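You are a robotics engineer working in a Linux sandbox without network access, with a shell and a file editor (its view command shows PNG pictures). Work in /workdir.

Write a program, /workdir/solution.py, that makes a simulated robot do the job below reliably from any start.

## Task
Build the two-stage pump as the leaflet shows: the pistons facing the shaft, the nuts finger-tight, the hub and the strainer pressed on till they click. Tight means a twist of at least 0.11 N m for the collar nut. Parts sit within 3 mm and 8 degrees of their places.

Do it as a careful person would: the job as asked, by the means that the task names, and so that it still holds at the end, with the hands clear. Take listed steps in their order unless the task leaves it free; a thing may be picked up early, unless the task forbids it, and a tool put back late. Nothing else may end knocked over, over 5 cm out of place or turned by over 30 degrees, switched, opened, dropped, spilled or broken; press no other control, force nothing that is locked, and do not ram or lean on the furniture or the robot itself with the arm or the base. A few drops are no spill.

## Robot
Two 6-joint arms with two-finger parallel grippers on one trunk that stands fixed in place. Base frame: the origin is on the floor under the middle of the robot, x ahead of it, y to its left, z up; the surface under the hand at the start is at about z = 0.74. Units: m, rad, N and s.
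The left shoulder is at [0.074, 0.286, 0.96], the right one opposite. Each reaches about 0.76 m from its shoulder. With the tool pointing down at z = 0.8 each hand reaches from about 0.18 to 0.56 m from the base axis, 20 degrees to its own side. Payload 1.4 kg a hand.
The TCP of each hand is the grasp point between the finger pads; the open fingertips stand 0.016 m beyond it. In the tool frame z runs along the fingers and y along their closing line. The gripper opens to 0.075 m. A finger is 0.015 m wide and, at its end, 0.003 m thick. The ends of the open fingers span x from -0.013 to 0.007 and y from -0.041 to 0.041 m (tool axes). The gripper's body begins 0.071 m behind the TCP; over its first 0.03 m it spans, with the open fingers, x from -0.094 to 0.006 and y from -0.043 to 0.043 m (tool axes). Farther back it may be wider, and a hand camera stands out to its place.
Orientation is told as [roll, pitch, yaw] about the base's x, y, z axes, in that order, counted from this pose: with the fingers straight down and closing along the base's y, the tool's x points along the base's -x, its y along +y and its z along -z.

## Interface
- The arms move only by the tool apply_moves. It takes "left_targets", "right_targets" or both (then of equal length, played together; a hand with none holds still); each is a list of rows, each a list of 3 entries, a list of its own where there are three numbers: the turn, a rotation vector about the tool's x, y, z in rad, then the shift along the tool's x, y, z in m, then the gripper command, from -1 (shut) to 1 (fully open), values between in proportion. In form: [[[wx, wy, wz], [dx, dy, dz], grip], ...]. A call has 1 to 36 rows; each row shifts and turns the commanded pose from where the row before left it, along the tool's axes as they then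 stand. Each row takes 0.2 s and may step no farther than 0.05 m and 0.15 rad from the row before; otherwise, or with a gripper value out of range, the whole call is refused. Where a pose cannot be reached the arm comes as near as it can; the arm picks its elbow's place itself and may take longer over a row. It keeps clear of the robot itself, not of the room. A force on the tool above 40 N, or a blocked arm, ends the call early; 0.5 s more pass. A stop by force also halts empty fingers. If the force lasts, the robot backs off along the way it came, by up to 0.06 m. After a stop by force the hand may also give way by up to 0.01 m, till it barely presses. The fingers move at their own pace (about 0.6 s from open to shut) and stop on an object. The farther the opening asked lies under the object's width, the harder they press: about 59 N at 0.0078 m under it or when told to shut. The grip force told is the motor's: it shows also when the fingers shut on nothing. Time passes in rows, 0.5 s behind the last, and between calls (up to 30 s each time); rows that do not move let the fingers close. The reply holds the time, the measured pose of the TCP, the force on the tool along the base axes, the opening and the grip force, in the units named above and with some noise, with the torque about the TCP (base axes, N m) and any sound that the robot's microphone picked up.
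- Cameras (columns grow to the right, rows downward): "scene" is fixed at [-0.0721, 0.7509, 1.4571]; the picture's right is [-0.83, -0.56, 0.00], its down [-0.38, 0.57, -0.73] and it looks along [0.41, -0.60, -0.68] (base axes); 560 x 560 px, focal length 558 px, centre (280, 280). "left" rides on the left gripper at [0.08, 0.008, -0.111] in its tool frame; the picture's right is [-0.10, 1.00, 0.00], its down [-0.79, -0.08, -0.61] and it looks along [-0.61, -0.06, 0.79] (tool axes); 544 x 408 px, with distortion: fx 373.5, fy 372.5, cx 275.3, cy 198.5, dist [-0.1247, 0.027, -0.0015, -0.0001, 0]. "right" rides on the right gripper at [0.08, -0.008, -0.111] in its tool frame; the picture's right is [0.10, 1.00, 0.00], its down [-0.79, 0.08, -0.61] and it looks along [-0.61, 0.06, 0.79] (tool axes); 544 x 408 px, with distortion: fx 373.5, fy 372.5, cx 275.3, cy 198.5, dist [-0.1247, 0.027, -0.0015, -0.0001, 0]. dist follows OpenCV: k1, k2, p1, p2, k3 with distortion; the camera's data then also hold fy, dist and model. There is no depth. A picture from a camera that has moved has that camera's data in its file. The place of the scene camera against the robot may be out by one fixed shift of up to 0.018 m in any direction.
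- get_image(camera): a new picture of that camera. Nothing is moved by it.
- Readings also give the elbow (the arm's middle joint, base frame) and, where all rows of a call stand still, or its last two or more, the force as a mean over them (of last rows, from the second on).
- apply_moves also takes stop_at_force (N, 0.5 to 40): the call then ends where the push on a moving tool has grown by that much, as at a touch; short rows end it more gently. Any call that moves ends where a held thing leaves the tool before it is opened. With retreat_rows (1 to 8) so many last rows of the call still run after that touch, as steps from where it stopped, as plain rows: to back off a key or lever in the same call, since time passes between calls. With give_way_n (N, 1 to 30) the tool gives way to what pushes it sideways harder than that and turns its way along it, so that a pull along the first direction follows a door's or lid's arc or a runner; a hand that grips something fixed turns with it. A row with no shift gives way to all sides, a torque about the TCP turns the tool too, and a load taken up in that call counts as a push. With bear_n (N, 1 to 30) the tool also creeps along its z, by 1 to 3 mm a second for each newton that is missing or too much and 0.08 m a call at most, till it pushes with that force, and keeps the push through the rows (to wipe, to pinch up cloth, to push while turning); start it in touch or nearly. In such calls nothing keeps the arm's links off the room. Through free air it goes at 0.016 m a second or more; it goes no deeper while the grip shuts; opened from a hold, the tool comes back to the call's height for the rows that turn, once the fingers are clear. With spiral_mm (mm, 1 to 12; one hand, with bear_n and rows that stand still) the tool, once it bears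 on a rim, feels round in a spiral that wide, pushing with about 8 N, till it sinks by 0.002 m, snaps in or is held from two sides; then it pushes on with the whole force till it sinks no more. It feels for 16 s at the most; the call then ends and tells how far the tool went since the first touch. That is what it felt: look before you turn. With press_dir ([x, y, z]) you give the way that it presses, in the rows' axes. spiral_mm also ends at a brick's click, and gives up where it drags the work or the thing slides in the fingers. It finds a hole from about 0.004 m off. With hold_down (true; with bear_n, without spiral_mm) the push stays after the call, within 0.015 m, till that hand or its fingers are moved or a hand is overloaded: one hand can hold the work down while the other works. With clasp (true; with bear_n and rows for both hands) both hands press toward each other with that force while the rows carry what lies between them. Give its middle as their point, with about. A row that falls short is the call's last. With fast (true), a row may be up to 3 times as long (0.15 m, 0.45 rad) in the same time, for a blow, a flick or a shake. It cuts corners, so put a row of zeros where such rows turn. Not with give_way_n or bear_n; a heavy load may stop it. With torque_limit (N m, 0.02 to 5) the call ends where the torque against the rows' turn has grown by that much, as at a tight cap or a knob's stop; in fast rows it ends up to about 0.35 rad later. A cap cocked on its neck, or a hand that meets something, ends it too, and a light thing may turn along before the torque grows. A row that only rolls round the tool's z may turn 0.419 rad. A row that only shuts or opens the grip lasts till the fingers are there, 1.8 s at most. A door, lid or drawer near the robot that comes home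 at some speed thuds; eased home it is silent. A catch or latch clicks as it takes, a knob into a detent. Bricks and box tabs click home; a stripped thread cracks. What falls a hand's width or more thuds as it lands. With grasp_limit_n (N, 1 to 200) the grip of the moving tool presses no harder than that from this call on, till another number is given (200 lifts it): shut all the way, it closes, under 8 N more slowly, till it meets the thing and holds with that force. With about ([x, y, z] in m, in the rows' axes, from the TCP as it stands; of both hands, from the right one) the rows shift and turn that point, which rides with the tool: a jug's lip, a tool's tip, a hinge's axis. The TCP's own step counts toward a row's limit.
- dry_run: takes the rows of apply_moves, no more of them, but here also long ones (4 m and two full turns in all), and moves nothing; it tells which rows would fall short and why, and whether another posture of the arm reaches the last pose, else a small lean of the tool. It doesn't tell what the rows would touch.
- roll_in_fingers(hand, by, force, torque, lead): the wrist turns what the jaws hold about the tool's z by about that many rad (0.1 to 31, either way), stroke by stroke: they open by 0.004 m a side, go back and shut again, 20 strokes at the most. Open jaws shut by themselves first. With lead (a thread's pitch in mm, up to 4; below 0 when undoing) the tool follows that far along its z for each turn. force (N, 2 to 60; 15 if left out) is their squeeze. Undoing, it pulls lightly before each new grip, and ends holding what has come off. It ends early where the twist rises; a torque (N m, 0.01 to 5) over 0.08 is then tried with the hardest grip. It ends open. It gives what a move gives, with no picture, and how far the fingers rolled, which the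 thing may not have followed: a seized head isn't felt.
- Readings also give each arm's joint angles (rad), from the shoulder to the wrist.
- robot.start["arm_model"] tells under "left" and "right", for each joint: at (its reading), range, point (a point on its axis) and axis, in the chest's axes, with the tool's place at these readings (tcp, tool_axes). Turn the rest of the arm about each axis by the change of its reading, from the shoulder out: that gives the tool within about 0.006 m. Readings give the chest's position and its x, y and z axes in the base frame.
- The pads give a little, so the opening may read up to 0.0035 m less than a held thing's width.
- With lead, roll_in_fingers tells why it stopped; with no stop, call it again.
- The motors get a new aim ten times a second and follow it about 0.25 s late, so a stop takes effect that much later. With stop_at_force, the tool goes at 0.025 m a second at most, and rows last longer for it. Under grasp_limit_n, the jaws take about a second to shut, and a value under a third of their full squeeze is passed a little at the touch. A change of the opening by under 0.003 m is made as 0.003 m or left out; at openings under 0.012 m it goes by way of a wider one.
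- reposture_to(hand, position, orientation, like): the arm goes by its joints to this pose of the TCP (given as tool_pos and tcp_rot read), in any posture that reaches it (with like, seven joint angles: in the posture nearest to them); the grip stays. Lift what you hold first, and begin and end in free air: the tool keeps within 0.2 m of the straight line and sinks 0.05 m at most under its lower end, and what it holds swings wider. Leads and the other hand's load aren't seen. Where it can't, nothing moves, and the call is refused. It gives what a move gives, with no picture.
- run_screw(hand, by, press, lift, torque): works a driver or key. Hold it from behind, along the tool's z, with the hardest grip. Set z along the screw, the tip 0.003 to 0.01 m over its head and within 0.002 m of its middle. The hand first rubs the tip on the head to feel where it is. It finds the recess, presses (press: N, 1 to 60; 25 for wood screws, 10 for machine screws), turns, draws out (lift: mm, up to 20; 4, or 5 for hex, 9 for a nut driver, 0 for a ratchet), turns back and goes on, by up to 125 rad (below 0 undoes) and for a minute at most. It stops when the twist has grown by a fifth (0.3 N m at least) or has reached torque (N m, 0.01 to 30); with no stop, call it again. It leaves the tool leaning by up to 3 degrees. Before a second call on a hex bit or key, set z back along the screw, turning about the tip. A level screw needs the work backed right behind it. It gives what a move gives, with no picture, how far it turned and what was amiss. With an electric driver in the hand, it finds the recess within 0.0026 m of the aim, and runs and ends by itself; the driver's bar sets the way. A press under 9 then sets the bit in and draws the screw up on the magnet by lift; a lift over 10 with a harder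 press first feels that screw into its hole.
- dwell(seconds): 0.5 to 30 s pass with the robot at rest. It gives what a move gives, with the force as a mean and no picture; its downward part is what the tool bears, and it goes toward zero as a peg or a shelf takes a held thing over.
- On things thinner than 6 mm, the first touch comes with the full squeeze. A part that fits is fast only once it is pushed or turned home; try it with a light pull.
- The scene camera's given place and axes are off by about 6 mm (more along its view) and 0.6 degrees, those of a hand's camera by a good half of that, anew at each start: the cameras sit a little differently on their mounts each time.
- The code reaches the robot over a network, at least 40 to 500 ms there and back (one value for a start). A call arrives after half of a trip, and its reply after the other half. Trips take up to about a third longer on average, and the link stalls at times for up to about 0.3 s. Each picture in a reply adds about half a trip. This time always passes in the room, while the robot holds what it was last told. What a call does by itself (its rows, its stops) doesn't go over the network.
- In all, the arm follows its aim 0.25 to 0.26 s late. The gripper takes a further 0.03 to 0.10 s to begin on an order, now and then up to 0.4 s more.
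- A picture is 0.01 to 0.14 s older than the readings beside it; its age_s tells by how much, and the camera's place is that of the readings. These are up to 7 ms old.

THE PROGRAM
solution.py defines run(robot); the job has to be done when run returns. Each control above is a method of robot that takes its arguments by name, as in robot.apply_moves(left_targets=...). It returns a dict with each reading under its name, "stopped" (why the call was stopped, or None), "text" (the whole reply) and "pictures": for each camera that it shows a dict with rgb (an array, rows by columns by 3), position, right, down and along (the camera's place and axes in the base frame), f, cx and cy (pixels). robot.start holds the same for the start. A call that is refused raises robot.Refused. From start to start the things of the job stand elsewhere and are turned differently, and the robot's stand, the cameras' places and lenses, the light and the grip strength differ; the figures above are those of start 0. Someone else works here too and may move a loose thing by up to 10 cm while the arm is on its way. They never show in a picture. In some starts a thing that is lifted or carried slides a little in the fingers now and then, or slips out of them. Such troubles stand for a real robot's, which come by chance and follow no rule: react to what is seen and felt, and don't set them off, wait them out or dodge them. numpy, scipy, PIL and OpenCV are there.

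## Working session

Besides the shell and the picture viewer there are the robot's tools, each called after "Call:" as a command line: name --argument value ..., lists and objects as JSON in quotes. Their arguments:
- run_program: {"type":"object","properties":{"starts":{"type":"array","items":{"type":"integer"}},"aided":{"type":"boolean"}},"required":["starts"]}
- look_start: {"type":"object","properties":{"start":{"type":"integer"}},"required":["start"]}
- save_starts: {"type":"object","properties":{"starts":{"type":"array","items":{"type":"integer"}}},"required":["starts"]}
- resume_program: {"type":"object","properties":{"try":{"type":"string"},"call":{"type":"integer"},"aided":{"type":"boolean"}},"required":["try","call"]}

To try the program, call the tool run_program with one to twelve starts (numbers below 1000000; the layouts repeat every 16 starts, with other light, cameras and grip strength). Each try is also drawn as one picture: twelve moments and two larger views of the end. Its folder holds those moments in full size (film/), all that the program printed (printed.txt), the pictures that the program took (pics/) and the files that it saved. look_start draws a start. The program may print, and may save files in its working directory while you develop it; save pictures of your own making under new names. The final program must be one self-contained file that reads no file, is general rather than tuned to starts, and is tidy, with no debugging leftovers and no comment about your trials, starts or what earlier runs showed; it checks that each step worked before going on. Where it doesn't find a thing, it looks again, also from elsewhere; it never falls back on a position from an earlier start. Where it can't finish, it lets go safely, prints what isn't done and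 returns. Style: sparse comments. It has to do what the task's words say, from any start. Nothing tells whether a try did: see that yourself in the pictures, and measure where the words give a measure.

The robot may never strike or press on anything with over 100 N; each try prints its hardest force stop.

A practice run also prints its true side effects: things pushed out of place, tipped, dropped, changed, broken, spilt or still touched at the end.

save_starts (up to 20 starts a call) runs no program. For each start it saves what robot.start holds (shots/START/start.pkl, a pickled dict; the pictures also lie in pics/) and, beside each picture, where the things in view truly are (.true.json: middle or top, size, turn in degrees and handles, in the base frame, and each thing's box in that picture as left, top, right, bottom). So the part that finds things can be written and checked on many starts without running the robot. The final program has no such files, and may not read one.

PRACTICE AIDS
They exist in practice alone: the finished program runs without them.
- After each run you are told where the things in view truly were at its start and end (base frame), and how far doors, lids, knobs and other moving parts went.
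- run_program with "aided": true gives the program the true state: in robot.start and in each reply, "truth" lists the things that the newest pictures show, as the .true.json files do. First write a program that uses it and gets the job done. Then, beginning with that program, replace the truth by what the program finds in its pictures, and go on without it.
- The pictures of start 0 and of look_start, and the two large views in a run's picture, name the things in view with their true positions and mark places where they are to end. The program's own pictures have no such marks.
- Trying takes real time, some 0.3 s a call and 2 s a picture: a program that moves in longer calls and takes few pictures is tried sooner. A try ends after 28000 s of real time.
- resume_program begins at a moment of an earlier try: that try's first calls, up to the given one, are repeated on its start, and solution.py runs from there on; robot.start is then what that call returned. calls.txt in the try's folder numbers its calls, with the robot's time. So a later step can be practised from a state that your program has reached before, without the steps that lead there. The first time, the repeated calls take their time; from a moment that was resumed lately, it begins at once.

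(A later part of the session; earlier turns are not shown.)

```bash
cd /workdir; cat src/75_handle*
```

```text
# ---------------------------------------------------------------- taking, setting down and fitting one part

def squash(tool, middle, share):
    """How rubber gives way between the fingers."""
    about = frame(middle, tool[:3, :3])
    return about @ np.diag([1 + share / 2, 1 - share, 1, 1]) @ inv(about)


class Handler:
    def __init__(self, survey, planner):
        self.survey, self.planner, self.scene, self.arms = survey, planner, survey.scene, survey.arms

    def see_part(self, arm, view, part, spread):
        """Fits a resting part and tells whether it may still be there; its error in height is put down to the arm."""
        others = self.survey.nearby(arm, view, [part])
        if view.clear(carry(part.pose, part.kind.crown), others).mean() < 0.3:
            note("  hidden")  #dbg
            return True
        fit = refit(view, part.kind, part.pose, others, spread)
        note("  part", fit.quality, fit.weakest, fit.count, fit.state * 1e3)  #dbg
        show(view, "part", [(view, part.kind.shape, fit.move @ part.pose, others)])  #dbg
        if fit.quality < 0.33 - glare(part.kind, not part.upright) / 2 or fit.count < 40:
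            return False
        upright, part.pose = part.upright, fit.move @ part.pose
        if part.kind is PLATE:
            spin_plate(view, part, others)
        if upright:
            part.pose = shifted(part.pose, -Z * fit.state[2])
            arm.offset = frame(-Z * fit.state[2]) @ arm.offset
        return True

    def see_held(self, arm, view, loose=False, needed=True):
        """Fits the part in the fingers, where it may have slid."""
        part, kind, pose = arm.load, arm.load.kind, view.tool @ arm.hold
        axis = pose[:3, 2]
        across = unit(np.cross(view.tool[:3, 1], axis))
        about = frame(carry(view.tool, Z * 0.01), np.c_[across, np.cross(axis, across), axis])
        others, spin, fits = self.survey.nearby(arm, view, [part]), 2 if kind.period else 0, []
        for share in (0, 0.04, 0.08) if kind is SPIDER else (0,):
            sights = [(view, kind.shape, squash(view.tool, carry(pose, kind.shape.middle), share) @ pose, others)]
            fits.append((Fit(sights, about, sizes((1.2, 0.4, 1.2), (0.3, 0.8, spin)), (5, 3, 2)), sights))
        note("  squash", [pair[0].quality for pair in fits]) if kind is SPIDER else 0  #dbg
        fit, sights = max(fits, key=lambda pair: pair[0].quality)
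        slid = best_fit(sights, about, sizes((2.5, 0.4, 2.5), (0.3, 0.8, spin)), (5, 3, 2), scatter(sizes((1.5, 0, 2), 0), 6))
        sigma = sizes((3, 2, 3), (15, 5, 8)) if loose else sizes((3, 0.5, 4), (0.5, 6, 2 * spin))
        wide = best_fit(sights, about, sigma, (10, 6, 3, 2), scatter(sigma, 24 if loose or fit.quality < 0.4 else 4))
        note("  held", fit.quality, fit.count, fit.state * 1e3, "slid", slid.quality, "wide", wide.quality, wide.state * 1e3)  #dbg
        for other in (slid, wide):
            if other.quality > fit.quality + 0.04 + (0.004 if loose else 0.012) * norm(other.state[3:5]) / DEG:
                fit = other
        part.pose = fit.move @ pose
        if kind is PLATE:
            part.pose = Fit([(view, PLATE_HOLES, part.pose, others + [(PLATE_BOSS, part.pose)])], part.pose,
                            sizes(0, (0, 0, 2)), (5, 3, 2)).move @ part.pose
        show(view, "held", [(view, kind.shape, part.pose, others)])  #dbg
        if fit.quality > 0.25:
            arm.hold = inv(view.tool) @ part.pose
        elif needed:
            raise Trouble(f"the {kind.name} isn't seen in the hand")
        return fit.quality > 0.25

    def see_fitted(self, arm, view, part):
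        """Follows a fitted part, which may lean and turn in its play."""
        kind, others = part.kind, self.survey.nearby(arm, view, [part])
        if kind is SHAFT and not self.scene.fitted(ECCENTRIC):
            spin_shaft(view, part, others)
        sigma = sizes(0.3, (0.7, 0.7, 4 if kind.period else 0))
        starts = [sizes(0, (0, 0, turn)) for turn in ((0, 9, -9, 18) if kind in (IDLER, HUB) else (0,))]
        if kind is NUT:
            sigma = sizes((0.3, 0.3, 4), (0, 0, 20))
            starts = [sizes((0, 0, drop), (0, 0, turn)) for drop in (0, -2.5) for turn in (0, 20, -20)]
        fit = best_fit([(view, kind.shape, part.pose, others)], part.pose, sigma, (6, 3, 2), starts)
        note("  fitted", kind.name, fit.quality, fit.count, fit.state * 1e3, untwist(inv(self.scene.pump) @ fit.move @ part.pose) * 1e3)  #dbg
        show(view, "fitted", [(view, kind.shape, fit.move @ part.pose, others)])  #dbg
        if kind is NUT and fit.quality < 0.5 and self.askew(view, part, others, fit.quality):
            return False
        if fit.quality > 0.3:
            part.pose = fit.move @ part.pose
        return fit.quality > 0.3

    def askew(self, view, nut, others, square):
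        """Tells whether a nut only hangs on its stud's tip, and then counts it as loose again."""
        tip = frame(np.r_[nut.pose[:2, 3], self.scene.on_pump(z=95)[2, 3]])
        pose = flat(*tip[:2, 3], tip[2, 3] - 2.5 * MM)
        starts = [untwist(frame(rotation=rot(np.r_[polar(tilt * DEG, way), 0]) @ rot(Z * spin * DEG)))
                  for tilt in (9, 26) for way in turns(45) for spin in (-15, 15)]
        fit = best_fit([(view, NUT.shape, pose, others)], tip, sizes(1.5, (25, 25, 30)), (8, 5, 3, 2), starts)
        middle = carry(inv(pose) @ fit.move @ pose, NUT.shape.middle)
        note("  askew", fit.quality, middle * 1e3, tilt_of(fit.move @ pose) / DEG)  #dbg
        if fit.quality > max(square + 0.12, 0.42) and norm(middle[:2]) > 1.6 * MM:
            nut.pose, nut.fitted = fit.move @ pose, False
            self.scene.sort_out()
        return not nut.fitted

    def approach(self, plan):
        """Looks at the part from above; tells whether the plan still holds."""
        arm, part, scene = plan.arm, plan.part, self.scene
        relief, pose, opening = scene.relief(), part.pose @ plan.grasp.pose, plan.grasp.opening + 0.03
        self.survey.make_way(arm, relief)
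        least = max(relief.rise(pose[None], hand_cloud(min(opening, SPAN)), MARGIN)[0], 0) + HEADROOM
        above = [shifted(pose, Z * height) for height in np.linspace(max(least + 0.007, 0.045), least, 5)]
        arm.travel(above[np.argmax(np.minimum(arm.chain.solve(above)[1], -0.02))], relief, opening)
        view = arm.look()
        self.survey.locate(arm, view)
        seen = take_stock(view, scene, close=True)
        show(view, "stock", [(view, *other.solid, ()) for other in scene.loose()])  #dbg
        note("  seen", [other.kind.name for other in seen], gaps((part.pose @ plan.grasp.pose)[None], pose[None])[0] * 1e3)  #dbg
        if part not in scene.parts or part not in seen and not self.see_part(arm, view, part, 5):
            part.belief *= part in seen
            scene.sort_out()
            self.survey.search(part.kind, part.middle)
            return False
        cost = pose_costs(arm, part.kind, part.pose[None], [plan.grasp], scene.relief([part]))[0, 0]
        moved = gaps((part.pose @ plan.grasp.pose)[None], pose[None])[0]
        return cost < plan.cost + 0.8 and norm(moved[:3]) < 0.02 and norm(moved[3:]) < 0.25

    def hover(self, arm, part, grasp):
        """Brings the fingertips just over the part and looks at it closely; gives the pose of the grasp."""
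        pose = part.pose @ grasp.pose
        arm.failures.append(pose)
        height = max(self.scene.relief().rise(pose[None], hand_cloud(grasp.opening), 8)[0], 0) + 5 * MM
        arm.grip = grip_for(grasp.opening)
        arm.nudge(shifted(pose, Z * height))
        for _ in range(2):
            if not self.see_part(arm, arm.look(), part, 2.5):
                raise Trouble(f"the {part.kind.name} isn't where it was")
            pose = part.pose @ grasp.pose
            far = norm(arm.gap(pose)[:2]) > 4 * MM
            arm.settle(shifted(pose, Z * height), MM, 3)
            if not far:
                break
        return pose

    def grab(self, arm, part, grasp):
        pose = self.hover(arm, part, grasp)
        if arm.sink(pose) > 2.5 * MM:
            raise Trouble(f"the fingers meet something by the {part.kind.name}")
        hold, squeeze = inv(arm.pose) @ part.pose, 6 if part.kind is SPIDER else 200
        hold[1, 3] = inv(grasp.pose)[1, 3]
        tips_over = grasp.skew and abs((grasp.slant @ hold)[1, 3]) < 6 * MM
        arm.shut(min(squeeze, 8) if tips_over else squeeze)
        note("  closed", arm.opening * 1e3, grasp.width * 1e3, grasp.skew * 1e3, untwist(inv(arm.pose) @ part.pose @ grasp.pose) * 1e3, arm.force)  #dbg
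        under, over = (8 if part.kind is SPIDER else 6) * MM, grasp.skew + (3 if part.upright else 5.5) * MM
        if not max(grasp.width - under, 1.5 * MM) < arm.opening < grasp.width + over:
            arm.open(grasp.opening)
            self.withdraw(arm, part)
            self.survey.review(part)
            raise Trouble(f"the fingers miss the {part.kind.name}")
        arm.take(part, hold, grasp)
        arm.shift(Z * 0.012)
        if arm.squeeze < squeeze:
            arm.shut(squeeze)
            note("  squeezed", arm.opening * 1e3)  #dbg
        arm.check_load()
        if grasp.skew and arm.opening < grasp.width + grasp.skew / 2 - MM:
            arm.hold = grasp.slant @ hold
        self.see_held(arm, arm.look(), loose=grasp.price > 0.9)
        arm.failures.pop()

    def drag(self, arm, part, hook, way):
        arm.sink(shifted(self.hover(arm, part, hook), Z * 4 * MM), MM)
        arm.press(3, 0.008)
        start = arm.pose
        arm.press(2, aims=between(arm.aim, shifted(arm.aim, way), 0.006))
        note("  dragged", way * 1e3, (arm.pose - start)[:3, 3] * 1e3, (start - part.pose @ hook.pose)[:3, 3] * 1e3, arm.force, sounds(arm))  #dbg
        part.pose, part.range = shifted(part.pose, (arm.pose - start)[:3, 3] * [1, 1, 0]), 0.3
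        self.scene.sort_out()
        arm.relax()
        self.withdraw(arm, part)

    @staticmethod
    def withdraw(arm, part):
        rise = Relief([carry(part.pose, part.kind.skin)]).rise(arm.pose[None], arm.cloud(), 8)[0]
        arm.rise(max(rise, 0) + 8 * MM)

    def release(self, arm, fast=False):
        """A part that sits fast is let go as the push ends, so that the hand can't lever it out."""
        part = arm.load
        arm.grip = grip_for(arm.passing) if fast else arm.grip
        arm.relax()
        part.pose = arm.pose @ arm.hold
        arm.open(arm.passing)
        arm.load = None
        self.withdraw(arm, part)

    def set_down(self, arm, goal):
        part, relief = arm.load, self.scene.relief([arm.load])
        arm.travel(shifted(goal, Z * 0.015) @ inv(arm.hold), relief)
        seen = self.see_held(arm, arm.look(), needed=False)
        arm.settle(shifted(goal, Z * 0.008) @ inv(arm.hold), 2 * MM)
        arm.press(4, 0.014)
        arm.check_load()
        note("  down", self.height(arm, goal) * 1e3)  #dbg
        self.release(arm)
        part.pose = shifted(goal, (part.pose[:3, 3] - goal[:3, 3]) * [1, 1, 0])
        part.belief, part.range, part.spins = 5.0, 0.3, 0.0
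        self.scene.sort_out()
        if not (seen and part.upright):
            self.doubt(part)

    def doubt(self, part):
        """Notes that a part may have rolled on since it was let go."""
        part.belief = 0.9
        self.scene.astray.add(part.kind)
        self.scene.sort_out()

    def let_go(self, arm):
        """Lowers what the arm holds onto whatever is under it."""
        part = arm.load
        for _ in range(2):
            arm.press(4, 0.08)
        self.release(arm)
        self.doubt(part)

    def put_aside(self, arm, seat=None):
        """Sets down what the arm holds, upright if it can."""
        part, planner = arm.load, self.planner
        plan = seat and seat.kind is part.kind and planner.place(arm, *planner.stages(part, seat))
        plan = plan or planner.place(arm, *planner.stands(part))
        plan = plan or planner.place(arm, *planner.stands(part, tilt_of(arm.pose @ arm.hold)))
        if plan:
            self.set_down(arm, plan.goal)
        else:
            self.let_go(arm)

    def fetch(self, seat, parts=None):
        """Ends with a part held so that it can go to the seat. Given parts are only stood where that is easy."""
        watched = None
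        for _ in range(10):
            if not self.scene.loose(seat.kind):
                self.survey.search(seat.kind, self.scene.pump[:3, 3])
            loose = self.scene.loose(seat.kind)
            in_the_way = [part for part in loose if self.scene.by_pump(part, 0.07)]
            if not (plan := self.planner.choose(seat, parts or in_the_way or loose, not parts)):
                self.survey.review((parts or in_the_way or loose)[0])
                raise Trouble(f"no way is found to take the {seat.kind.name}")
            arm, part, way = plan.arm, plan.part, (plan.goal - plan.part.pose)[:3, 3]
            note(part.kind.name, arm.side, plan.cost, plan.final, "tool", (part.pose @ plan.grasp.pose)[2, :2] / -DEG, part.middle, plan.grasp.width * 1e3)  #dbg
            gap = arm.gap(part.pose @ plan.grasp.pose)
            there = watched == (arm, part) and norm(gap[:2]) < 0.015 and norm(gap[3:]) < 0.3
            watched = None if there or self.approach(plan) else (arm, part)
            if watched and parts and part not in self.scene.parts:
                return None
            if watched:
                continue
            if not plan.grasp.width:
                self.drag(arm, part, plan.grasp, way)
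                continue
            self.grab(arm, part, plan.grasp)
            direct = plan.final and self.planner.place(arm, seat.goals, seat=seat)
            if direct:
                return direct
            planned = not plan.final and self.planner.place(arm, plan.goal[None])
            if planned and planned.cost < plan.cost:
                self.set_down(arm, plan.goal)
            else:
                self.put_aside(arm, seat)
            if parts and part in parts and part.upright:
                return None
        raise Trouble(f"the {seat.kind.name} can't be taken")

    @staticmethod
    def height(arm, goal):
        return (arm.pose @ arm.hold)[2, 3] - goal[2, 3] + max(arm.force[2], 0) / RIGIDITY

    def sight(self, arm, seat):
        """Sees pump, held part and seat anew; gives the goal."""
        arm.check_load()
        view = arm.look()
        self.survey.locate(arm, view)
        self.see_held(arm, view)
        if seat.kind is SHAFT:
            spin_shaft(view, arm.load, self.survey.nearby(arm, view, [arm.load]))
            arm.hold = inv(view.tool) @ arm.load.pose
            self.see_held(arm, view)
        if seat.anchor:
            before = seat.anchor.pose
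            self.see_fitted(arm, view, seat.anchor)
            seat.follow(seat.anchor.pose @ inv(before))
        return seat.nearest(arm.load.pose)

    def align(self, arm, seat, offset, within):
        """Brings the held part to that offset from its seat, by what the camera sees of both."""
        for _ in range(3):
            goal = self.sight(arm, seat)
            gap = gaps(shifted(goal, offset)[None], (arm.pose @ arm.hold)[None])[0]
            note("  align", gap * 1e3)  #dbg
            if norm(gap[:2]) < within and norm(gap[3:]) < 25 * within:
                break
            arm.settle(shifted(goal, offset) @ inv(arm.hold), 0.7 * within, 4)
            if norm(gap[:2]) < 2 * within and norm(gap[3:]) < 50 * within:
                break
        return goal

    def lower(self, arm, goal, short):
        """Presses lightly for as long as the part sinks; tells whether it has come near enough to the goal."""
        before = np.inf
        while before - 1.5 * MM > (height := self.height(arm, goal)) > short + 2.5 * MM:
            before = height
            arm.press(6, height)
            arm.check_load()
            note("  press", self.height(arm, goal) * 1e3, gaps(goal[None], (arm.pose @ arm.hold)[None])[0] * 1e3, arm.force, sounds(arm))  #dbg
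        return height <= short + 2.5 * MM

    def mesh(self, arm, seat, goal):
        """Twists the shaft to and fro on the idler's teeth; failing that, the seat is turned for the next try."""
        arm.press(6, aims=[turned(arm.aim, Z * angle, goal[:3, 3]) for angle in np.r_[0:16:4, 16:-16:-4, -16:1:4] * DEG])
        note("  mesh", self.height(arm, goal) * 1e3, arm.force, sounds(arm))  #dbg
        if self.lower(arm, goal, seat.short):
            return True
        seat.goals = seat.goals @ flat(yaw=SHAFT.period / 4)
        return False

    def insert(self, arm, seat, goal):
        """Lowers the held part till it bears on its seat; gives the goal. Later tries allow for the hand's drift
        on its way down, and aim a little long or short, as the camera judges distance least well."""
        part, relief = arm.load, self.scene.relief([arm.load])
        height = max(relief.rise(goal[None], part.kind.cloud, 4)[0], seat.mouth) + 7 * MM
        arm.travel(shifted(goal, Z * height) @ inv(arm.hold), relief)
        goal, height = self.align(arm, seat, Z * height, 1.2 * MM), seat.mouth + 3 * MM
        arm.sink(shifted(goal, Z * height) @ inv(arm.hold))
        ahead, drift = unit((goal - arm.pose @ arm.mount)[:3, 3] * [1, 1, 0]), np.zeros(3)
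        for attempt, beyond in enumerate(np.array([0, 0, 1.2, -1.2, 2.4, -2.4]) * MM):
            height = max(height, self.height(arm, goal))
            goal = self.align(arm, seat, Z * height + ahead * beyond - drift, 0.5 * MM)
            if self.lower(arm, goal, seat.short):
                return goal
            miss = (arm.pose @ arm.hold - goal)[:3, 3] * [1, 1, 0] - ahead * beyond
            drift += 0.7 * miss * (norm(miss) < 3.5 * MM)
            if part.kind is SHAFT and self.mesh(arm, seat, goal):
                return goal
            arm.press(8 + 3 * (attempt % 3), spiral_mm=2 + min(attempt, 3))
            note("  spiral", self.height(arm, goal) * 1e3, arm.force, sounds(arm))  #dbg
            if self.lower(arm, goal, seat.short):
                return goal
            height = self.height(arm, goal) + 3 * MM
            arm.relax()
            arm.shift(Z * 4 * MM)
        raise Trouble(f"the {part.kind.name} doesn't go into its place")

    def push(self, part, width, force):
        """Pushes a fitted part home with the fingertips `width` apart; gives the arm that did."""
        top, others = part.kind.height / MM, self.scene.relief([part])
        grasps = [grasp for pitch in PITCHES for grasp in Grip(width, top, top + 8, slack=0).grasps(turns(15), pitch * DEG)]
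        poses, plans = part.pose @ poses_of(grasps), []
        for arm in self.arms:
            cost = pose_costs(arm, part.kind, part.pose[None], grasps, others)[0] + 0.3 * norm(gaps(poses, arm.pose[None]))
            plans.append(Plan(cost.min(), arm, part, grasps[cost.argmin()], poses[cost.argmin()]))
        if not (plan := cheapest(plans)):
            raise Failure(f"no hand has room to push the {part.kind.name} home")
        arm, relief, above = plan.arm, self.scene.relief(), shifted(plan.goal, Z * 0.012)
        self.survey.make_way(arm, relief)
        arm.travel(above, relief, width * MM)
        self.survey.locate(arm, arm.look())
        arm.settle(above, MM, 3)
        arm.press(force, 0.012)
        height = max(arm.force[2], 0) / RIGIDITY - arm.gap(plan.goal)[2]
        note("  pushed", height * 1e3, arm.force, sounds(arm))  #dbg
        arm.relax()
        arm.rise(0.015)
        if height > 2.5 * MM:
            raise Trouble(f"the {part.kind.name} isn't home")
        return arm

    def inspect(self, part, arm):
        """Looks at a fitted part, from elsewhere if need be; tells whether it has stayed in its place."""
        survey, relief = self.survey, self.scene.relief()
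        rise = max(relief.rise(arm.aim[None], hand_cloud(SPAN), 6)[0] + 5 * MM, 0)
        arm.travel(shifted(arm.aim, Z * rise), relief, SPAN)
        for yaw in (None, 0, 50, -50):
            if view := arm.look() if yaw is None else survey.peek(arm, part.middle, yaw, 0.91):
                survey.locate(arm, view)
                if self.see_fitted(arm, view, part) or not part.fitted:
                    return part.fitted
        self.scene.lose(part)
        survey.search(part.kind, part.middle)
        return False

    def recover(self):
        """Frees the hands after a mishap."""
        for arm in self.arms:
            part = arm.load
            if part and arm.holding:
                self.put_aside(arm)
            elif part:
                arm.load, part.pose = None, arm.pose @ arm.hold
                self.scene.lose(part)
                arm.rise(0.05)
                self.survey.search(part.kind, part.middle)
            rise = self.scene.relief().rise(arm.pose[None], arm.cloud(), MARGIN)[0]
            if rise > 0:
                arm.rise(rise + HEADROOM)
```

```bash
cd /workdir; cat src/40_arm* src/80_job*
```

```text
# ---------------------------------------------------------------- an arm with its gripper and camera

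SPAN = 0.075
MARGIN, HEADROOM = 10, 8 * MM
TIP = 0.0155
STIFFNESS, RIGIDITY, LEVER = 2000.0, 10000.0, 0.24
MOUNTS = {"left": [0.0806, 0.0077, -0.1108, -0.4957, -0.5469, 1.6021],
          "right": [0.0806, -0.0077, -0.1108, -0.5330, -0.4832, 1.4163]}
FINGERS = {side: Shape(finger(side)) for side in (1, -1)}
FINGER_SKINS = {side: np.vstack([shape.skin(5), shape.points[shape.points[:, 2] > 0]]) + Z * MM
                for side, shape in FINGERS.items()}
BODY_SKIN = Shape([Prism(box(-94, 7, -46, 46), -101, -69), Prism(box(-78, 7, -30, 30), -70, -55),
                   Prism(circle(33, (-43, 0)), -220, -100), Prism(box(58, 104, -26, 26), -140, -95),
                   Prism(box(-20, 70, -20, 20), -150, -112)], step=8, cell=2).skin(8)
MOTOR_SKIN = carry(frame(rotation=rot(-Y * 90 * DEG)), Shape([Prism(circle(32), 36, 94)], step=8, cell=2).skin(8))


def hand_cloud(opening):
    return np.vstack([BODY_SKIN] + [skin + Y * side * opening / 2 for side, skin in FINGER_SKINS.items()])


def grip_for(width):
    return min(2 * width / SPAN - 1, 1)


def between(start, goal, step=0.03, angle=0.12):
    """Poses along the straight way to the goal."""
    gap = gaps(goal[None], start[None])[0]
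    count = int(max(norm(gap[:3]) / step, norm(gap[3:]) / angle)) + 1
    return [turned(shifted(start, gap[:3] * k / count), gap[3:] * k / count) for k in range(1, count + 1)]


class Arm:
    def __init__(self, robot, side, scene):
        self.robot, self.side, self.scene, self.chain = robot, side, scene, Chain(robot.start, side)
        self.failures = []
        self._take(robot.start)
        self.command, self.grip, self.offset = self.reading, 1.0, np.eye(4)
        self.told_mount = self.mount = twist(np.array(MOUNTS[side]))
        self.load, self.hold, self.width, self.passing, self.squeeze = None, None, 0.0, 0.0, 200

    def _take(self, reply):
        side = self.side
        self.reply, self.reading = reply, read_pose(reply, side)
        self.joints = np.array(reply[side + "_joint angles"])[JOINTS]
        self.opening, self.force = reply[side + "_opening"], np.array(reply[side + "_wrist_force"])
        self._listen(reply)

    def _listen(self, reply):
        for sound in re.findall("snap|click|pop", str(reply.get("heard", ""))):
            self.scene.clicked = sound != "pop"

    @property
    def pose(self):
        return self.offset @ self.chain.true(self.reading, self.joints)

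    @property
    def aim(self):
        return self.offset @ self.chain.true(self.command, self.joints)

    def cloud(self):
        """Points on the hand and on what it holds, in the tool frame."""
        held = [carry(self.hold, self.load.kind.cloud)] if self.load else []
        return np.vstack([hand_cloud(self.opening)] + held)

    def move(self, aims, grips=None, joints=None, **options):
        """Plays a row for each aim (a true pose); tells whether all of them ran without a stop."""
        aims = inv(self.offset) @ np.array(aims)
        if joints is None:
            joints, room = self.chain.solve(aims, self.joints)
            if room.min() < -0.12:
                joints, room = self.chain.solve(aims)
            if room.min() < -0.12:
                self.fall_short(aims[-1])
        commands = np.linalg.inv(self.chain.warp(joints)) @ aims @ inv(self.chain.tool)
        rows, last, pace = [], self.command, 3 if options.get("fast") else 1
        for command, grip in zip(commands, grips or [self.grip] * len(commands)):
            for pose in between(last, command, 0.048 * pace, 0.145 * pace):
                step = untwist(inv(last) @ pose)
                rows.append((pose, [step[3:].round(6).tolist(), step[:3].round(6).tolist(), float(grip)]))
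                last = pose
        for first in range(0, len(rows), 36):
            poses, targets = zip(*rows[first:first + 36])
            self._take(self.robot.apply_moves(**{self.side + "_targets": list(targets)}, **options))
            self._follow([self.command, *poses], options)
            self.grip = targets[-1][2]
            dbg_lead(self)  #dbg
            if "out of reach" in self.reply["text"]:
                self.command = self.reading
                self.fall_short(aims[-1])
            if self.reply["stopped"]:
                return False
        return True

    def fall_short(self, goal):
        self.failures.append(goal)
        raise Trouble(f"the {self.side} arm can't reach there")

    def _follow(self, path, options):
        """Reckons where a call has left the commanded pose."""
        self.command, stopped = path[-1], self.reply["stopped"] or ""
        if "measured one" in stopped:
            self.command = self.reading
            return
        if stopped:
            path = np.array([pose for start, end in zip(path, path[1:]) for pose in [start, *between(start, end, MM, 0.01)]])
            self.command = path[norm(gaps(path, self.reading[None]) * [1, 1, 1, 0.1, 0.1, 0.1]).argmin()]
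        gap = self.reading[:3, 3] - self.command[:3, 3]
        if "press_dir" in options:
            way = self.command[:3, :3] @ options["press_dir"]
            bent = gap + LEVER * (self.command[:3, 2] - self.reading[:3, 2])
            lead = way * max(self.force[2] - 2, 0) / STIFFNESS
            self.command = shifted(self.command, lead + (bent if "spiral_mm" in options else way * (gap @ way)))
        elif stopped and norm(gap) > 5 * MM:
            self.command = self.reading

    def shift(self, vector, step=0.02, **options):
        return self.move(between(self.aim, shifted(self.aim, vector), step), **options)

    def rise(self, height):
        """Goes straight up, as far as the arm reaches."""
        aims = np.array(between(self.aim, shifted(self.aim, Z * height), 0.01))
        able = np.cumprod(self.chain.solve(inv(self.offset) @ aims, self.joints)[1] > -0.09).astype(bool)
        if able.any():
            self.move(aims[able][::-2][::-1])

    def gap(self, goal):
        return gaps(goal[None], self.pose[None])[0]

    def nudge(self, goal, gain=1.0, **options):
        """Moves the command by what the readings say is still missing to the goal."""
        gap = self.gap(goal) * gain
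        if self.force[2] > 7 and "stop_at_force" not in options:
            gap[2] = max(gap[2], 0)
        return self.move(between(self.aim, turned(shifted(self.aim, gap[:3]), gap[3:]), 0.008, 0.08), **options)

    def settle(self, goal, within=0.6 * MM, tries=5):
        """Works against the joints' friction till the readings put the tool at the goal."""
        for attempt in range(tries):
            gap = self.gap(goal)
            if norm(gap[:3] * [1, 1, 0.4]) < within and norm(gap[3:]) < 15 * within:
                break
            self.nudge(goal, 0.9 if attempt < 2 else 0.6)

    def sink(self, goal, within=0.7 * MM):
        """Goes down to the goal, ready to stop at a touch; tells how far above it the tool has stayed."""
        stops = 0
        for attempt, gain in enumerate((1, 1, 0.7, 0.7, 0.5, 0.5, 0.5)):
            if stops > 1 or norm(self.gap(goal)[:3] * [1, 1, 0.7]) < within * (1 + 0.6 * max(attempt - 2, 0)):
                break
            stops += not self.nudge(goal, gain, stop_at_force=7)
        return -self.gap(goal)[2]

    def press(self, force, depth=0.0, aims=None, **options):
        """Lets the tool creep straight down, for about that depth or through those aims, to bear with that force."""
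        aims = aims or [self.aim] * min(int(max(depth, 0) / 0.003) + 4, 36)
        return self.move(aims, bear_n=force, press_dir=(self.aim[:3, :3].T @ -Z).round(5).tolist(), **options)

    def relax(self):
        self.move([shifted(self.pose, Z * max(self.force[2], 0) / RIGIDITY)])

    def tug(self):
        """Pulls lightly upward and gives in again; tells whether what the hand holds is fast."""
        self.relax()
        low = self.pose[2, 3]
        for step in (5.5, 3, 3, 3, 3):
            self.shift(Z * step * MM)
            note("  tug", (self.pose[2, 3] - low) * 1e3, self.force, self.opening * 1e3)  #dbg
            if self.pose[2, 3] - low > 3.5 * MM:
                return False
            if self.force[2] < -6.5:
                break
        self.shift(Z * self.force[2] / STIFFNESS)
        return True

    def open(self, width, **options):
        self.move([self.aim], [grip_for(width)], **options)

    def shut(self, force=200):
        self.open(0, **({} if force == self.squeeze else {"grasp_limit_n": force}))
        self.squeeze = force

    def take(self, part, hold, grasp):
        self.load, self.hold = part, hold
        self.width, self.passing = min(self.opening, grasp.width), min(grasp.opening, self.opening + 8 * MM)

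    @property
    def holding(self):
        return self.opening > max(self.width - 6 * MM, self.width / 2)

    def check_load(self):
        if self.load and not self.holding:
            raise Trouble(f"the {self.load.kind.name} has slipped out")

    def adjust(self, view, fit, keep=True):
        """Takes a fit of fixed things, made about the tool, as a correction of where the tool is."""
        seen = inv(fit.move) @ view.tool
        if keep:
            self.chain.learn(view.joints, view.reading, seen, fit.info)
        modelled = self.chain.true(view.reading, view.joints)
        gap = np.linalg.solve(fit.info + np.diag(sizes(1.2, 0.2) ** -2), fit.info @ gaps(seen[None], modelled[None])[0])
        self.offset = turned(shifted(modelled, gap[:3]), gap[3:]) @ inv(modelled)
        self.place(view)

    def look(self):
        reply = self.robot.get_image(camera=self.side)
        self._listen(reply)
        view = View(reply["pictures"][self.side])
        view.arm, view.joints, view.opening = self, self.joints, self.opening
        view.reading = view.told @ inv(self.told_mount)
        self.place(view)
        return view

    def place(self, view):
        """Gives a view the camera pose that the present calibration implies, and masks the fingers in it."""
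        view.pose = self.mount
        mask = np.zeros(view.rgb.shape[:2], np.uint8)
        for side, shape in FINGERS.items():
            for wedge in shape.pieces:
                pixels = view.pixels(wedge.corners() * MM + Y * side * view.opening / 2)
                cv2.fillConvexPoly(mask, cv2.convexHull(np.round(pixels).astype(np.int32)), 1)
        view.blocked = cv2.dilate(mask, np.ones((5, 5), np.uint8)) > 0
        view.tool = self.offset @ self.chain.true(view.reading, view.joints)
        view.pose = view.tool @ self.mount

    def find_mount(self, views):
        """Finds how the camera really sits from the edges of the fingers."""
        sights = []
        for view in views:
            view.pose = self.told_mount
            view.blocked = np.zeros_like(view.blocked)
            sights += [(view, shape, frame(Y * side * view.opening / 2), ()) for side, shape in FINGERS.items()]
        starts = [np.r_[0, 0, depth, 0, 0, 0] for depth in (0, 0.006, -0.006)]
        fit = best_fit(sights, self.told_mount, sizes((2, 2, 5), 0.2), (22, 12, 8, 5, 3, 2), starts)
        self.mount = inv(fit.move) @ self.told_mount
        for view in views:
            self.place(view)
        return fit.quality

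    def route(self, goal, relief, cloud):
        """Poses and joint angles of a way to the goal: straight up, over everything, straight down.
        Also tells how many of them lead up. None if there is no such way."""
        chain, start = self.chain, self.chain.true(self.command, self.joints)
        (last,), (room,) = chain.solve(goal)
        (first,), (cramped,) = chain.solve(start, self.joints)
        ways = [(tuck, *berth) for berth in ((16, 0.022), (13, 0.015), (MARGIN, HEADROOM)) for tuck in (0, 0.3, 0.6, 1)]
        for tuck, margin, headroom in ways if room > -0.05 else ():
            shares = np.linspace(0, 1, int(np.abs(last - first).max() / 0.09 + 14 * tuck) + 3)[:, None]
            joints = first + (last - first) * shares
            joints[:, 1:5] += tuck * np.sin(math.pi * shares) * ([0.25, 1.45, 1.2, 1.57] - joints[:, 1:5])
            readings = chain.nominal(joints)[0]
            poses = chain.warp(joints) @ readings @ chain.tool
            poses[0], poses[-1] = start, goal
            beside, above, _ = trunk_gaps(readings)
            rise = np.max([relief.rise(poses, cloud, margin), relief.rise(chain.wrists(poses, joints), MOTOR_SKIN, margin),
                           np.where(beside < 0.012, -above, -1).max(1)], 0)
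            heights = poses[:, 2, 3].copy()
            lowest = np.r_[heights[0], np.full(len(heights) - 2, heights[[0, -1]].min()), heights[-1]]
            heights = np.maximum(maximum_filter1d(heights + rise + headroom, 3), lowest if self.load else heights)
            for k in range(len(heights)):
                heights = np.maximum(heights, heights[k] - 0.025 * np.abs(np.arange(len(heights)) - k))
            poses[:, 2, 3] = heights
            up, down = between(start, poses[0], 0.02), between(poses[-1], goal, 0.02)
            poses = np.array(up + list(poses) + [poses[-1]] + down)
            joints = np.vstack([[first] * len(up), joints, [last] * (len(down) + 1)])
            joints, room = chain.solve(poses, joints)
            if room.min() > max(min(cramped - 0.01, -0.07), -0.3):
                return poses, joints, len(up) + 1
        return None

    def draw_in(self):
        """Gives an arm near its limits more room, by a small move that meets nothing; tells whether it did."""
        start, inward = self.aim, unit((self.chain.shoulder - self.aim[:3, 3]) * [1, 1, 0])
        ends = [turned(shifted(start, inward * back + Z * up), np.cross(Z, inward) * lean)
                for back in (0, 0.02, 0.045, -0.03) for up in (0, 0.02, 0.045) for lean in (0, 0.2, 0.4, -0.25)]
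        ways = [np.array([start, *between(start, end, 0.006, 0.05), shifted(end, Z * 0.06)]) for end in ends]
        joints, rooms = zip(*(self.chain.solve(inv(self.offset) @ way, self.joints) for way in ways))
        if not self.scene.parts or rooms[0].min() > 0.05:
            return False
        worth = np.array([np.minimum(room[-2:], 0.3).sum() - 0.01 * len(room) for room in rooms])
        relief, cloud = self.scene.relief([self.load]), self.cloud()
        for k in np.argsort(-worth)[:(worth > worth[0]).sum()]:
            rises = np.array([relief.rise(ways[k], cloud, margin) for margin in (1.5, 6)])
            if rooms[k][:-1].min() > min(rooms[k][0], 0) - 0.03 and (rises < np.maximum(rises[:, :1], -7 * MM) + MM).all():
                note("  draw in", gaps(ends[k][None], start[None])[0] * 1e3, rooms[0], rooms[k][-2:])  #dbg
                return self.move(ways[k][1:-1], joints=joints[k][1:-1])
        return False

    def travel(self, goal, relief, opening=None):
        """Goes to the goal; the fingers take a new opening once they are clear of everything."""
        self.offset, cloud, grip = np.eye(4), self.cloud(), self.grip
        if opening is not None:
            cloud, grip = np.vstack([cloud, hand_cloud(min(opening, SPAN))]), grip_for(opening)
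        for attempt in range(4):
            if (way := self.route(goal, relief, cloud)) or attempt > 2 or not self.draw_in():
                break
        poses, joints, rising = way or self.fall_short(goal)
        grips = [self.grip] * rising + [grip] * (len(poses) - rising)
        if self.move(poses, grips, joints) and norm(self.gap(goal)[:3]) > 0.012:
            self.move([self.aim] * 3)
        if self.reply["stopped"] or norm(self.gap(goal)[:3]) > 0.025:
            self.command = self.reading
            self.check_load()
            raise Trouble(f"the {self.side} arm didn't arrive")
        self.command = self.command @ twist(untwist(inv(self.command) @ self.reading) * 0.3)
# ---------------------------------------------------------------- the leaflet's steps

STEPS = [IDLER, SHAFT, PLATE, ECCENTRIC, PISTON, PISTON, PISTON, CARRIER, NUT, NUT, NUT,
         BEARING, SPACER, HUB, STRAINER, SPIDER]
SNAPPING = (HUB, STRAINER)
PUSHES = {BEARING: (22, 12), SPIDER: (8, 14), HUB: (22, 30), STRAINER: (12, 30)}  # fingertips' span (mm), force (N)


class Job:
    def __init__(self, robot):
        self.scene = Scene()
        self.arms = [Arm(robot, side, self.scene) for side in ("left", "right")]
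        self.survey = Survey(self.arms, self.scene)
        self.planner = Planner(self.arms, self.scene)
        self.handler = Handler(self.survey, self.planner)
        self.done, self.placed, self.spanner, self.considered = 0, None, None, []
        self.mishaps = (Trouble, robot.Refused, ValueError, IndexError, cv2.error)

    def persist(self, action, *arguments):
        """Runs an action, and again after each mishap."""
        for _ in range(8):
            try:
                self.handler.recover()
                return action(*arguments)
            except self.mishaps as trouble:
                print(f"Trying again: {trouble}.")
                note("TROUBLE", trouble, "" if isinstance(trouble, Trouble) else __import__("traceback").format_exc())  #dbg
                reason = trouble
        raise Failure(reason)

    def seat(self, kind):
        on, fitted = self.scene.on_pump, self.scene.fitted
        if kind is IDLER:
            return Seat(kind, [on(0, -30, 21, yaw) for yaw in turns(30)], 15)
        if kind is SHAFT:
            mesh = 18 * DEG - yaw_of(inv(self.scene.pump) @ fitted(IDLER)[0].pose)
            return Seat(kind, [on(0, 0, 21, mesh + yaw) for yaw in turns(36)], 15, anchor=fitted(IDLER)[0])
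        if kind is PLATE:
            return Seat(kind, [on(0, 0, 45.8)], 49.4)
        shaft = (fitted(SHAFT) + [Part(SHAFT, on(z=21))])[0]
        if kind is ECCENTRIC:
            return Seat(kind, [shaft.pose @ flat(1.5 * MM, 0, 42.6 * MM, yaw) for yaw in turns(36)], 13, anchor=shaft)
        if kind is PISTON:
            angle = STUDS[::-1][len(fitted(kind))]
            return Seat(kind, [on(*polar(STUD_RING, angle), 52.8, angle)], 42.4, 0.3)
        if kind is CARRIER:
            return Seat(kind, [on(0, 0, 78.7, yaw) for yaw in turns(120)], 17)
        if kind is NUT:
            angle = STUDS[::-1][len(fitted(kind))]
            return Seat(kind, [on(*polar(STUD_RING, angle), 86, yaw) for yaw in turns(15)], 9, 5)
        if kind is STRAINER:
            return Seat(kind, [on(-88, 0, 32.6, yaw) for yaw in turns(15)], 13, 4)
        if kind is SPIDER:
            hub = (fitted(HUB) + [Part(HUB, on(z=107))])[0]
            return Seat(kind, [hub.pose @ flat(0, 0, 13 * MM, yaw) for yaw in turns(60)], 12, 5, 5, hub)
        level, *travel = {BEARING: (65.3, 22.6, 10, 9), SPACER: (76.2, 11.5), HUB: (86, 14, 6)}[kind]
        return Seat(kind, [shaft.pose @ flat(0, 0, level * MM, yaw) for yaw in turns(15)], *travel, anchor=shaft)

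    def gather(self):
        """Fetches the parts that the growing pump would shut in; each is considered once."""
        while parts := [part for part in self.scene.loose() if part not in self.considered]:
            self.considered.append(parts[0])
            with contextlib.suppress(Failure):
                self.persist(self.bring_near, parts[0])

    def bring_near(self, part):
        if part in self.scene.loose() and self.planner.shut_in(part):
            note("GATHER", part.kind.name)  #dbg
            self.handler.fetch(self.seat(part.kind), [part])

    def notches(self, arm, poses):
        """By how many notches the hand can turn the held nut clockwise from each of the poses."""
        places = np.array([pose @ flat(yaw=-k * NOTCH) for pose in poses for k in range(1, 9)])
        cost = pose_costs(arm, NUT, places, [Grasp(inv(arm.hold), 0.013, 0.021)], self.scene.relief([arm.load]))
        return np.cumprod(cost.reshape(-1, 8) < 6, 1).sum(1)

    def start_thread(self, arm, seat, start):
        """Sets the nut on its stud and turns it as far as the hand easily goes; gives its pose once it holds."""
        handler = self.handler
        for _ in range(3):
            if plan := self.planner.place(arm, seat.goals, -0.4 * np.minimum(self.notches(arm, seat.goals), 6)):
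                start = plan.goal
            goal = handler.insert(arm, seat, start)
            slide = gaps(goal[None], (arm.pose @ arm.hold)[None])[0, :3] * [1, 1, 0]
            if norm(slide) > 2.5 * MM:
                arm.shift(slide)
                arm.press(6, 0.003)
                note("  slid", handler.height(arm, goal) * 1e3, gaps(goal[None], (arm.pose @ arm.hold)[None])[0] * 1e3, arm.force)  #dbg
            if count := self.notches(arm, [arm.pose @ arm.hold])[0]:
                arm.move([turned(arm.aim, -Z * (k + 1) * NOTCH, goal[:3, 3]) for k in range(count)], torque_limit=TIGHT)
            pose = flat(*goal[:2, 3], goal[2, 3] + handler.height(arm, goal), yaw_of(arm.pose @ arm.hold))
            if arm.tug():
                return pose
            arm.rise(0.012)
            arm.check_load()
            handler.see_held(arm, arm.look(), loose=True)
        raise Trouble("the nut doesn't take the thread")

    def install(self, kind):
        """Puts a part in its place; gives it and the arm that did."""
        handler, seat = self.handler, self.seat(kind)
        plan = handler.fetch(seat)
        arm, part = plan.arm, plan.part
        self.scene.clicked = False
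        goal = (self.start_thread if kind is NUT else handler.insert)(arm, seat, plan.goal)
        for force in (28, 30, 30) if kind in SNAPPING else () if kind is NUT else (10,):
            arm.press(force, 0.01 * (kind in SNAPPING))
            note("  home", handler.height(arm, goal) * 1e3, arm.force, sounds(arm))  #dbg
            if self.scene.clicked:
                break
        if kind in SNAPPING and not self.scene.clicked:
            arm.relax()
            handler.see_held(arm, arm.look(), loose=True)
            if handler.height(arm, goal) > 7 * MM:
                raise Trouble(f"the {kind.name} stands on the rim of its place")
        handler.release(arm, kind in SNAPPING and self.scene.clicked)
        part.pose, part.fitted = goal, True
        self.scene.astray.clear()
        self.scene.sort_out()
        return part, arm

    def step(self, kind):
        """Fits one part; after a mishap it goes on from where things stand."""
        handler = self.handler
        if not (self.placed and self.placed[0].fitted and handler.inspect(*self.placed)):
            self.placed = self.install(kind)
            self.spanner = Spanner(handler, self.placed[0], self.scene.on_pump(z=86)[2, 3]) if kind is NUT else None
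        part, arm = self.placed
        if kind is NUT:
            self.spanner.tighten()
        else:
            if kind in PUSHES and not (kind in SNAPPING and self.scene.clicked):
                arm = handler.push(part, *PUSHES[kind])
            if not handler.inspect(part, arm):
                raise Trouble(f"the {kind.name} isn't in its place")
            if kind in SNAPPING and not self.scene.clicked:
                raise Trouble(f"the {kind.name} hasn't clicked")
        self.done, self.placed = self.done + 1, None

    def build(self):
        self.survey.calibrate()
        self.survey.find_parts()
        for kind in STEPS:
            self.gather()
            self.persist(self.step, kind)

    def clear_off(self):
        """Lets go of everything and takes both hands away from the work."""
        for arm in self.arms:
            for way in (self.handler.put_aside, self.handler.let_go):
                if arm.load and arm.holding:
                    with contextlib.suppress(*self.mishaps):
                        way(arm)
            arm.load = None
        for arm in self.arms:
            for relief in [self.survey.cover()] + ([self.scene.relief()] if self.scene.parts else []):
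                with contextlib.suppress(*self.mishaps):
                    self.survey.park(arm, relief)


def run(robot):
    job = Job(robot)
    job = dbg_start(job)  #dbg
    try:
        job.build()
        print("The pump is built.")
    except (Failure, *job.mishaps) as reason:
        print(f"Stopped: {reason}. Not done: {', '.join(kind.name for kind in STEPS[job.done:])}.")
    finally:
        job.clear_off()
```

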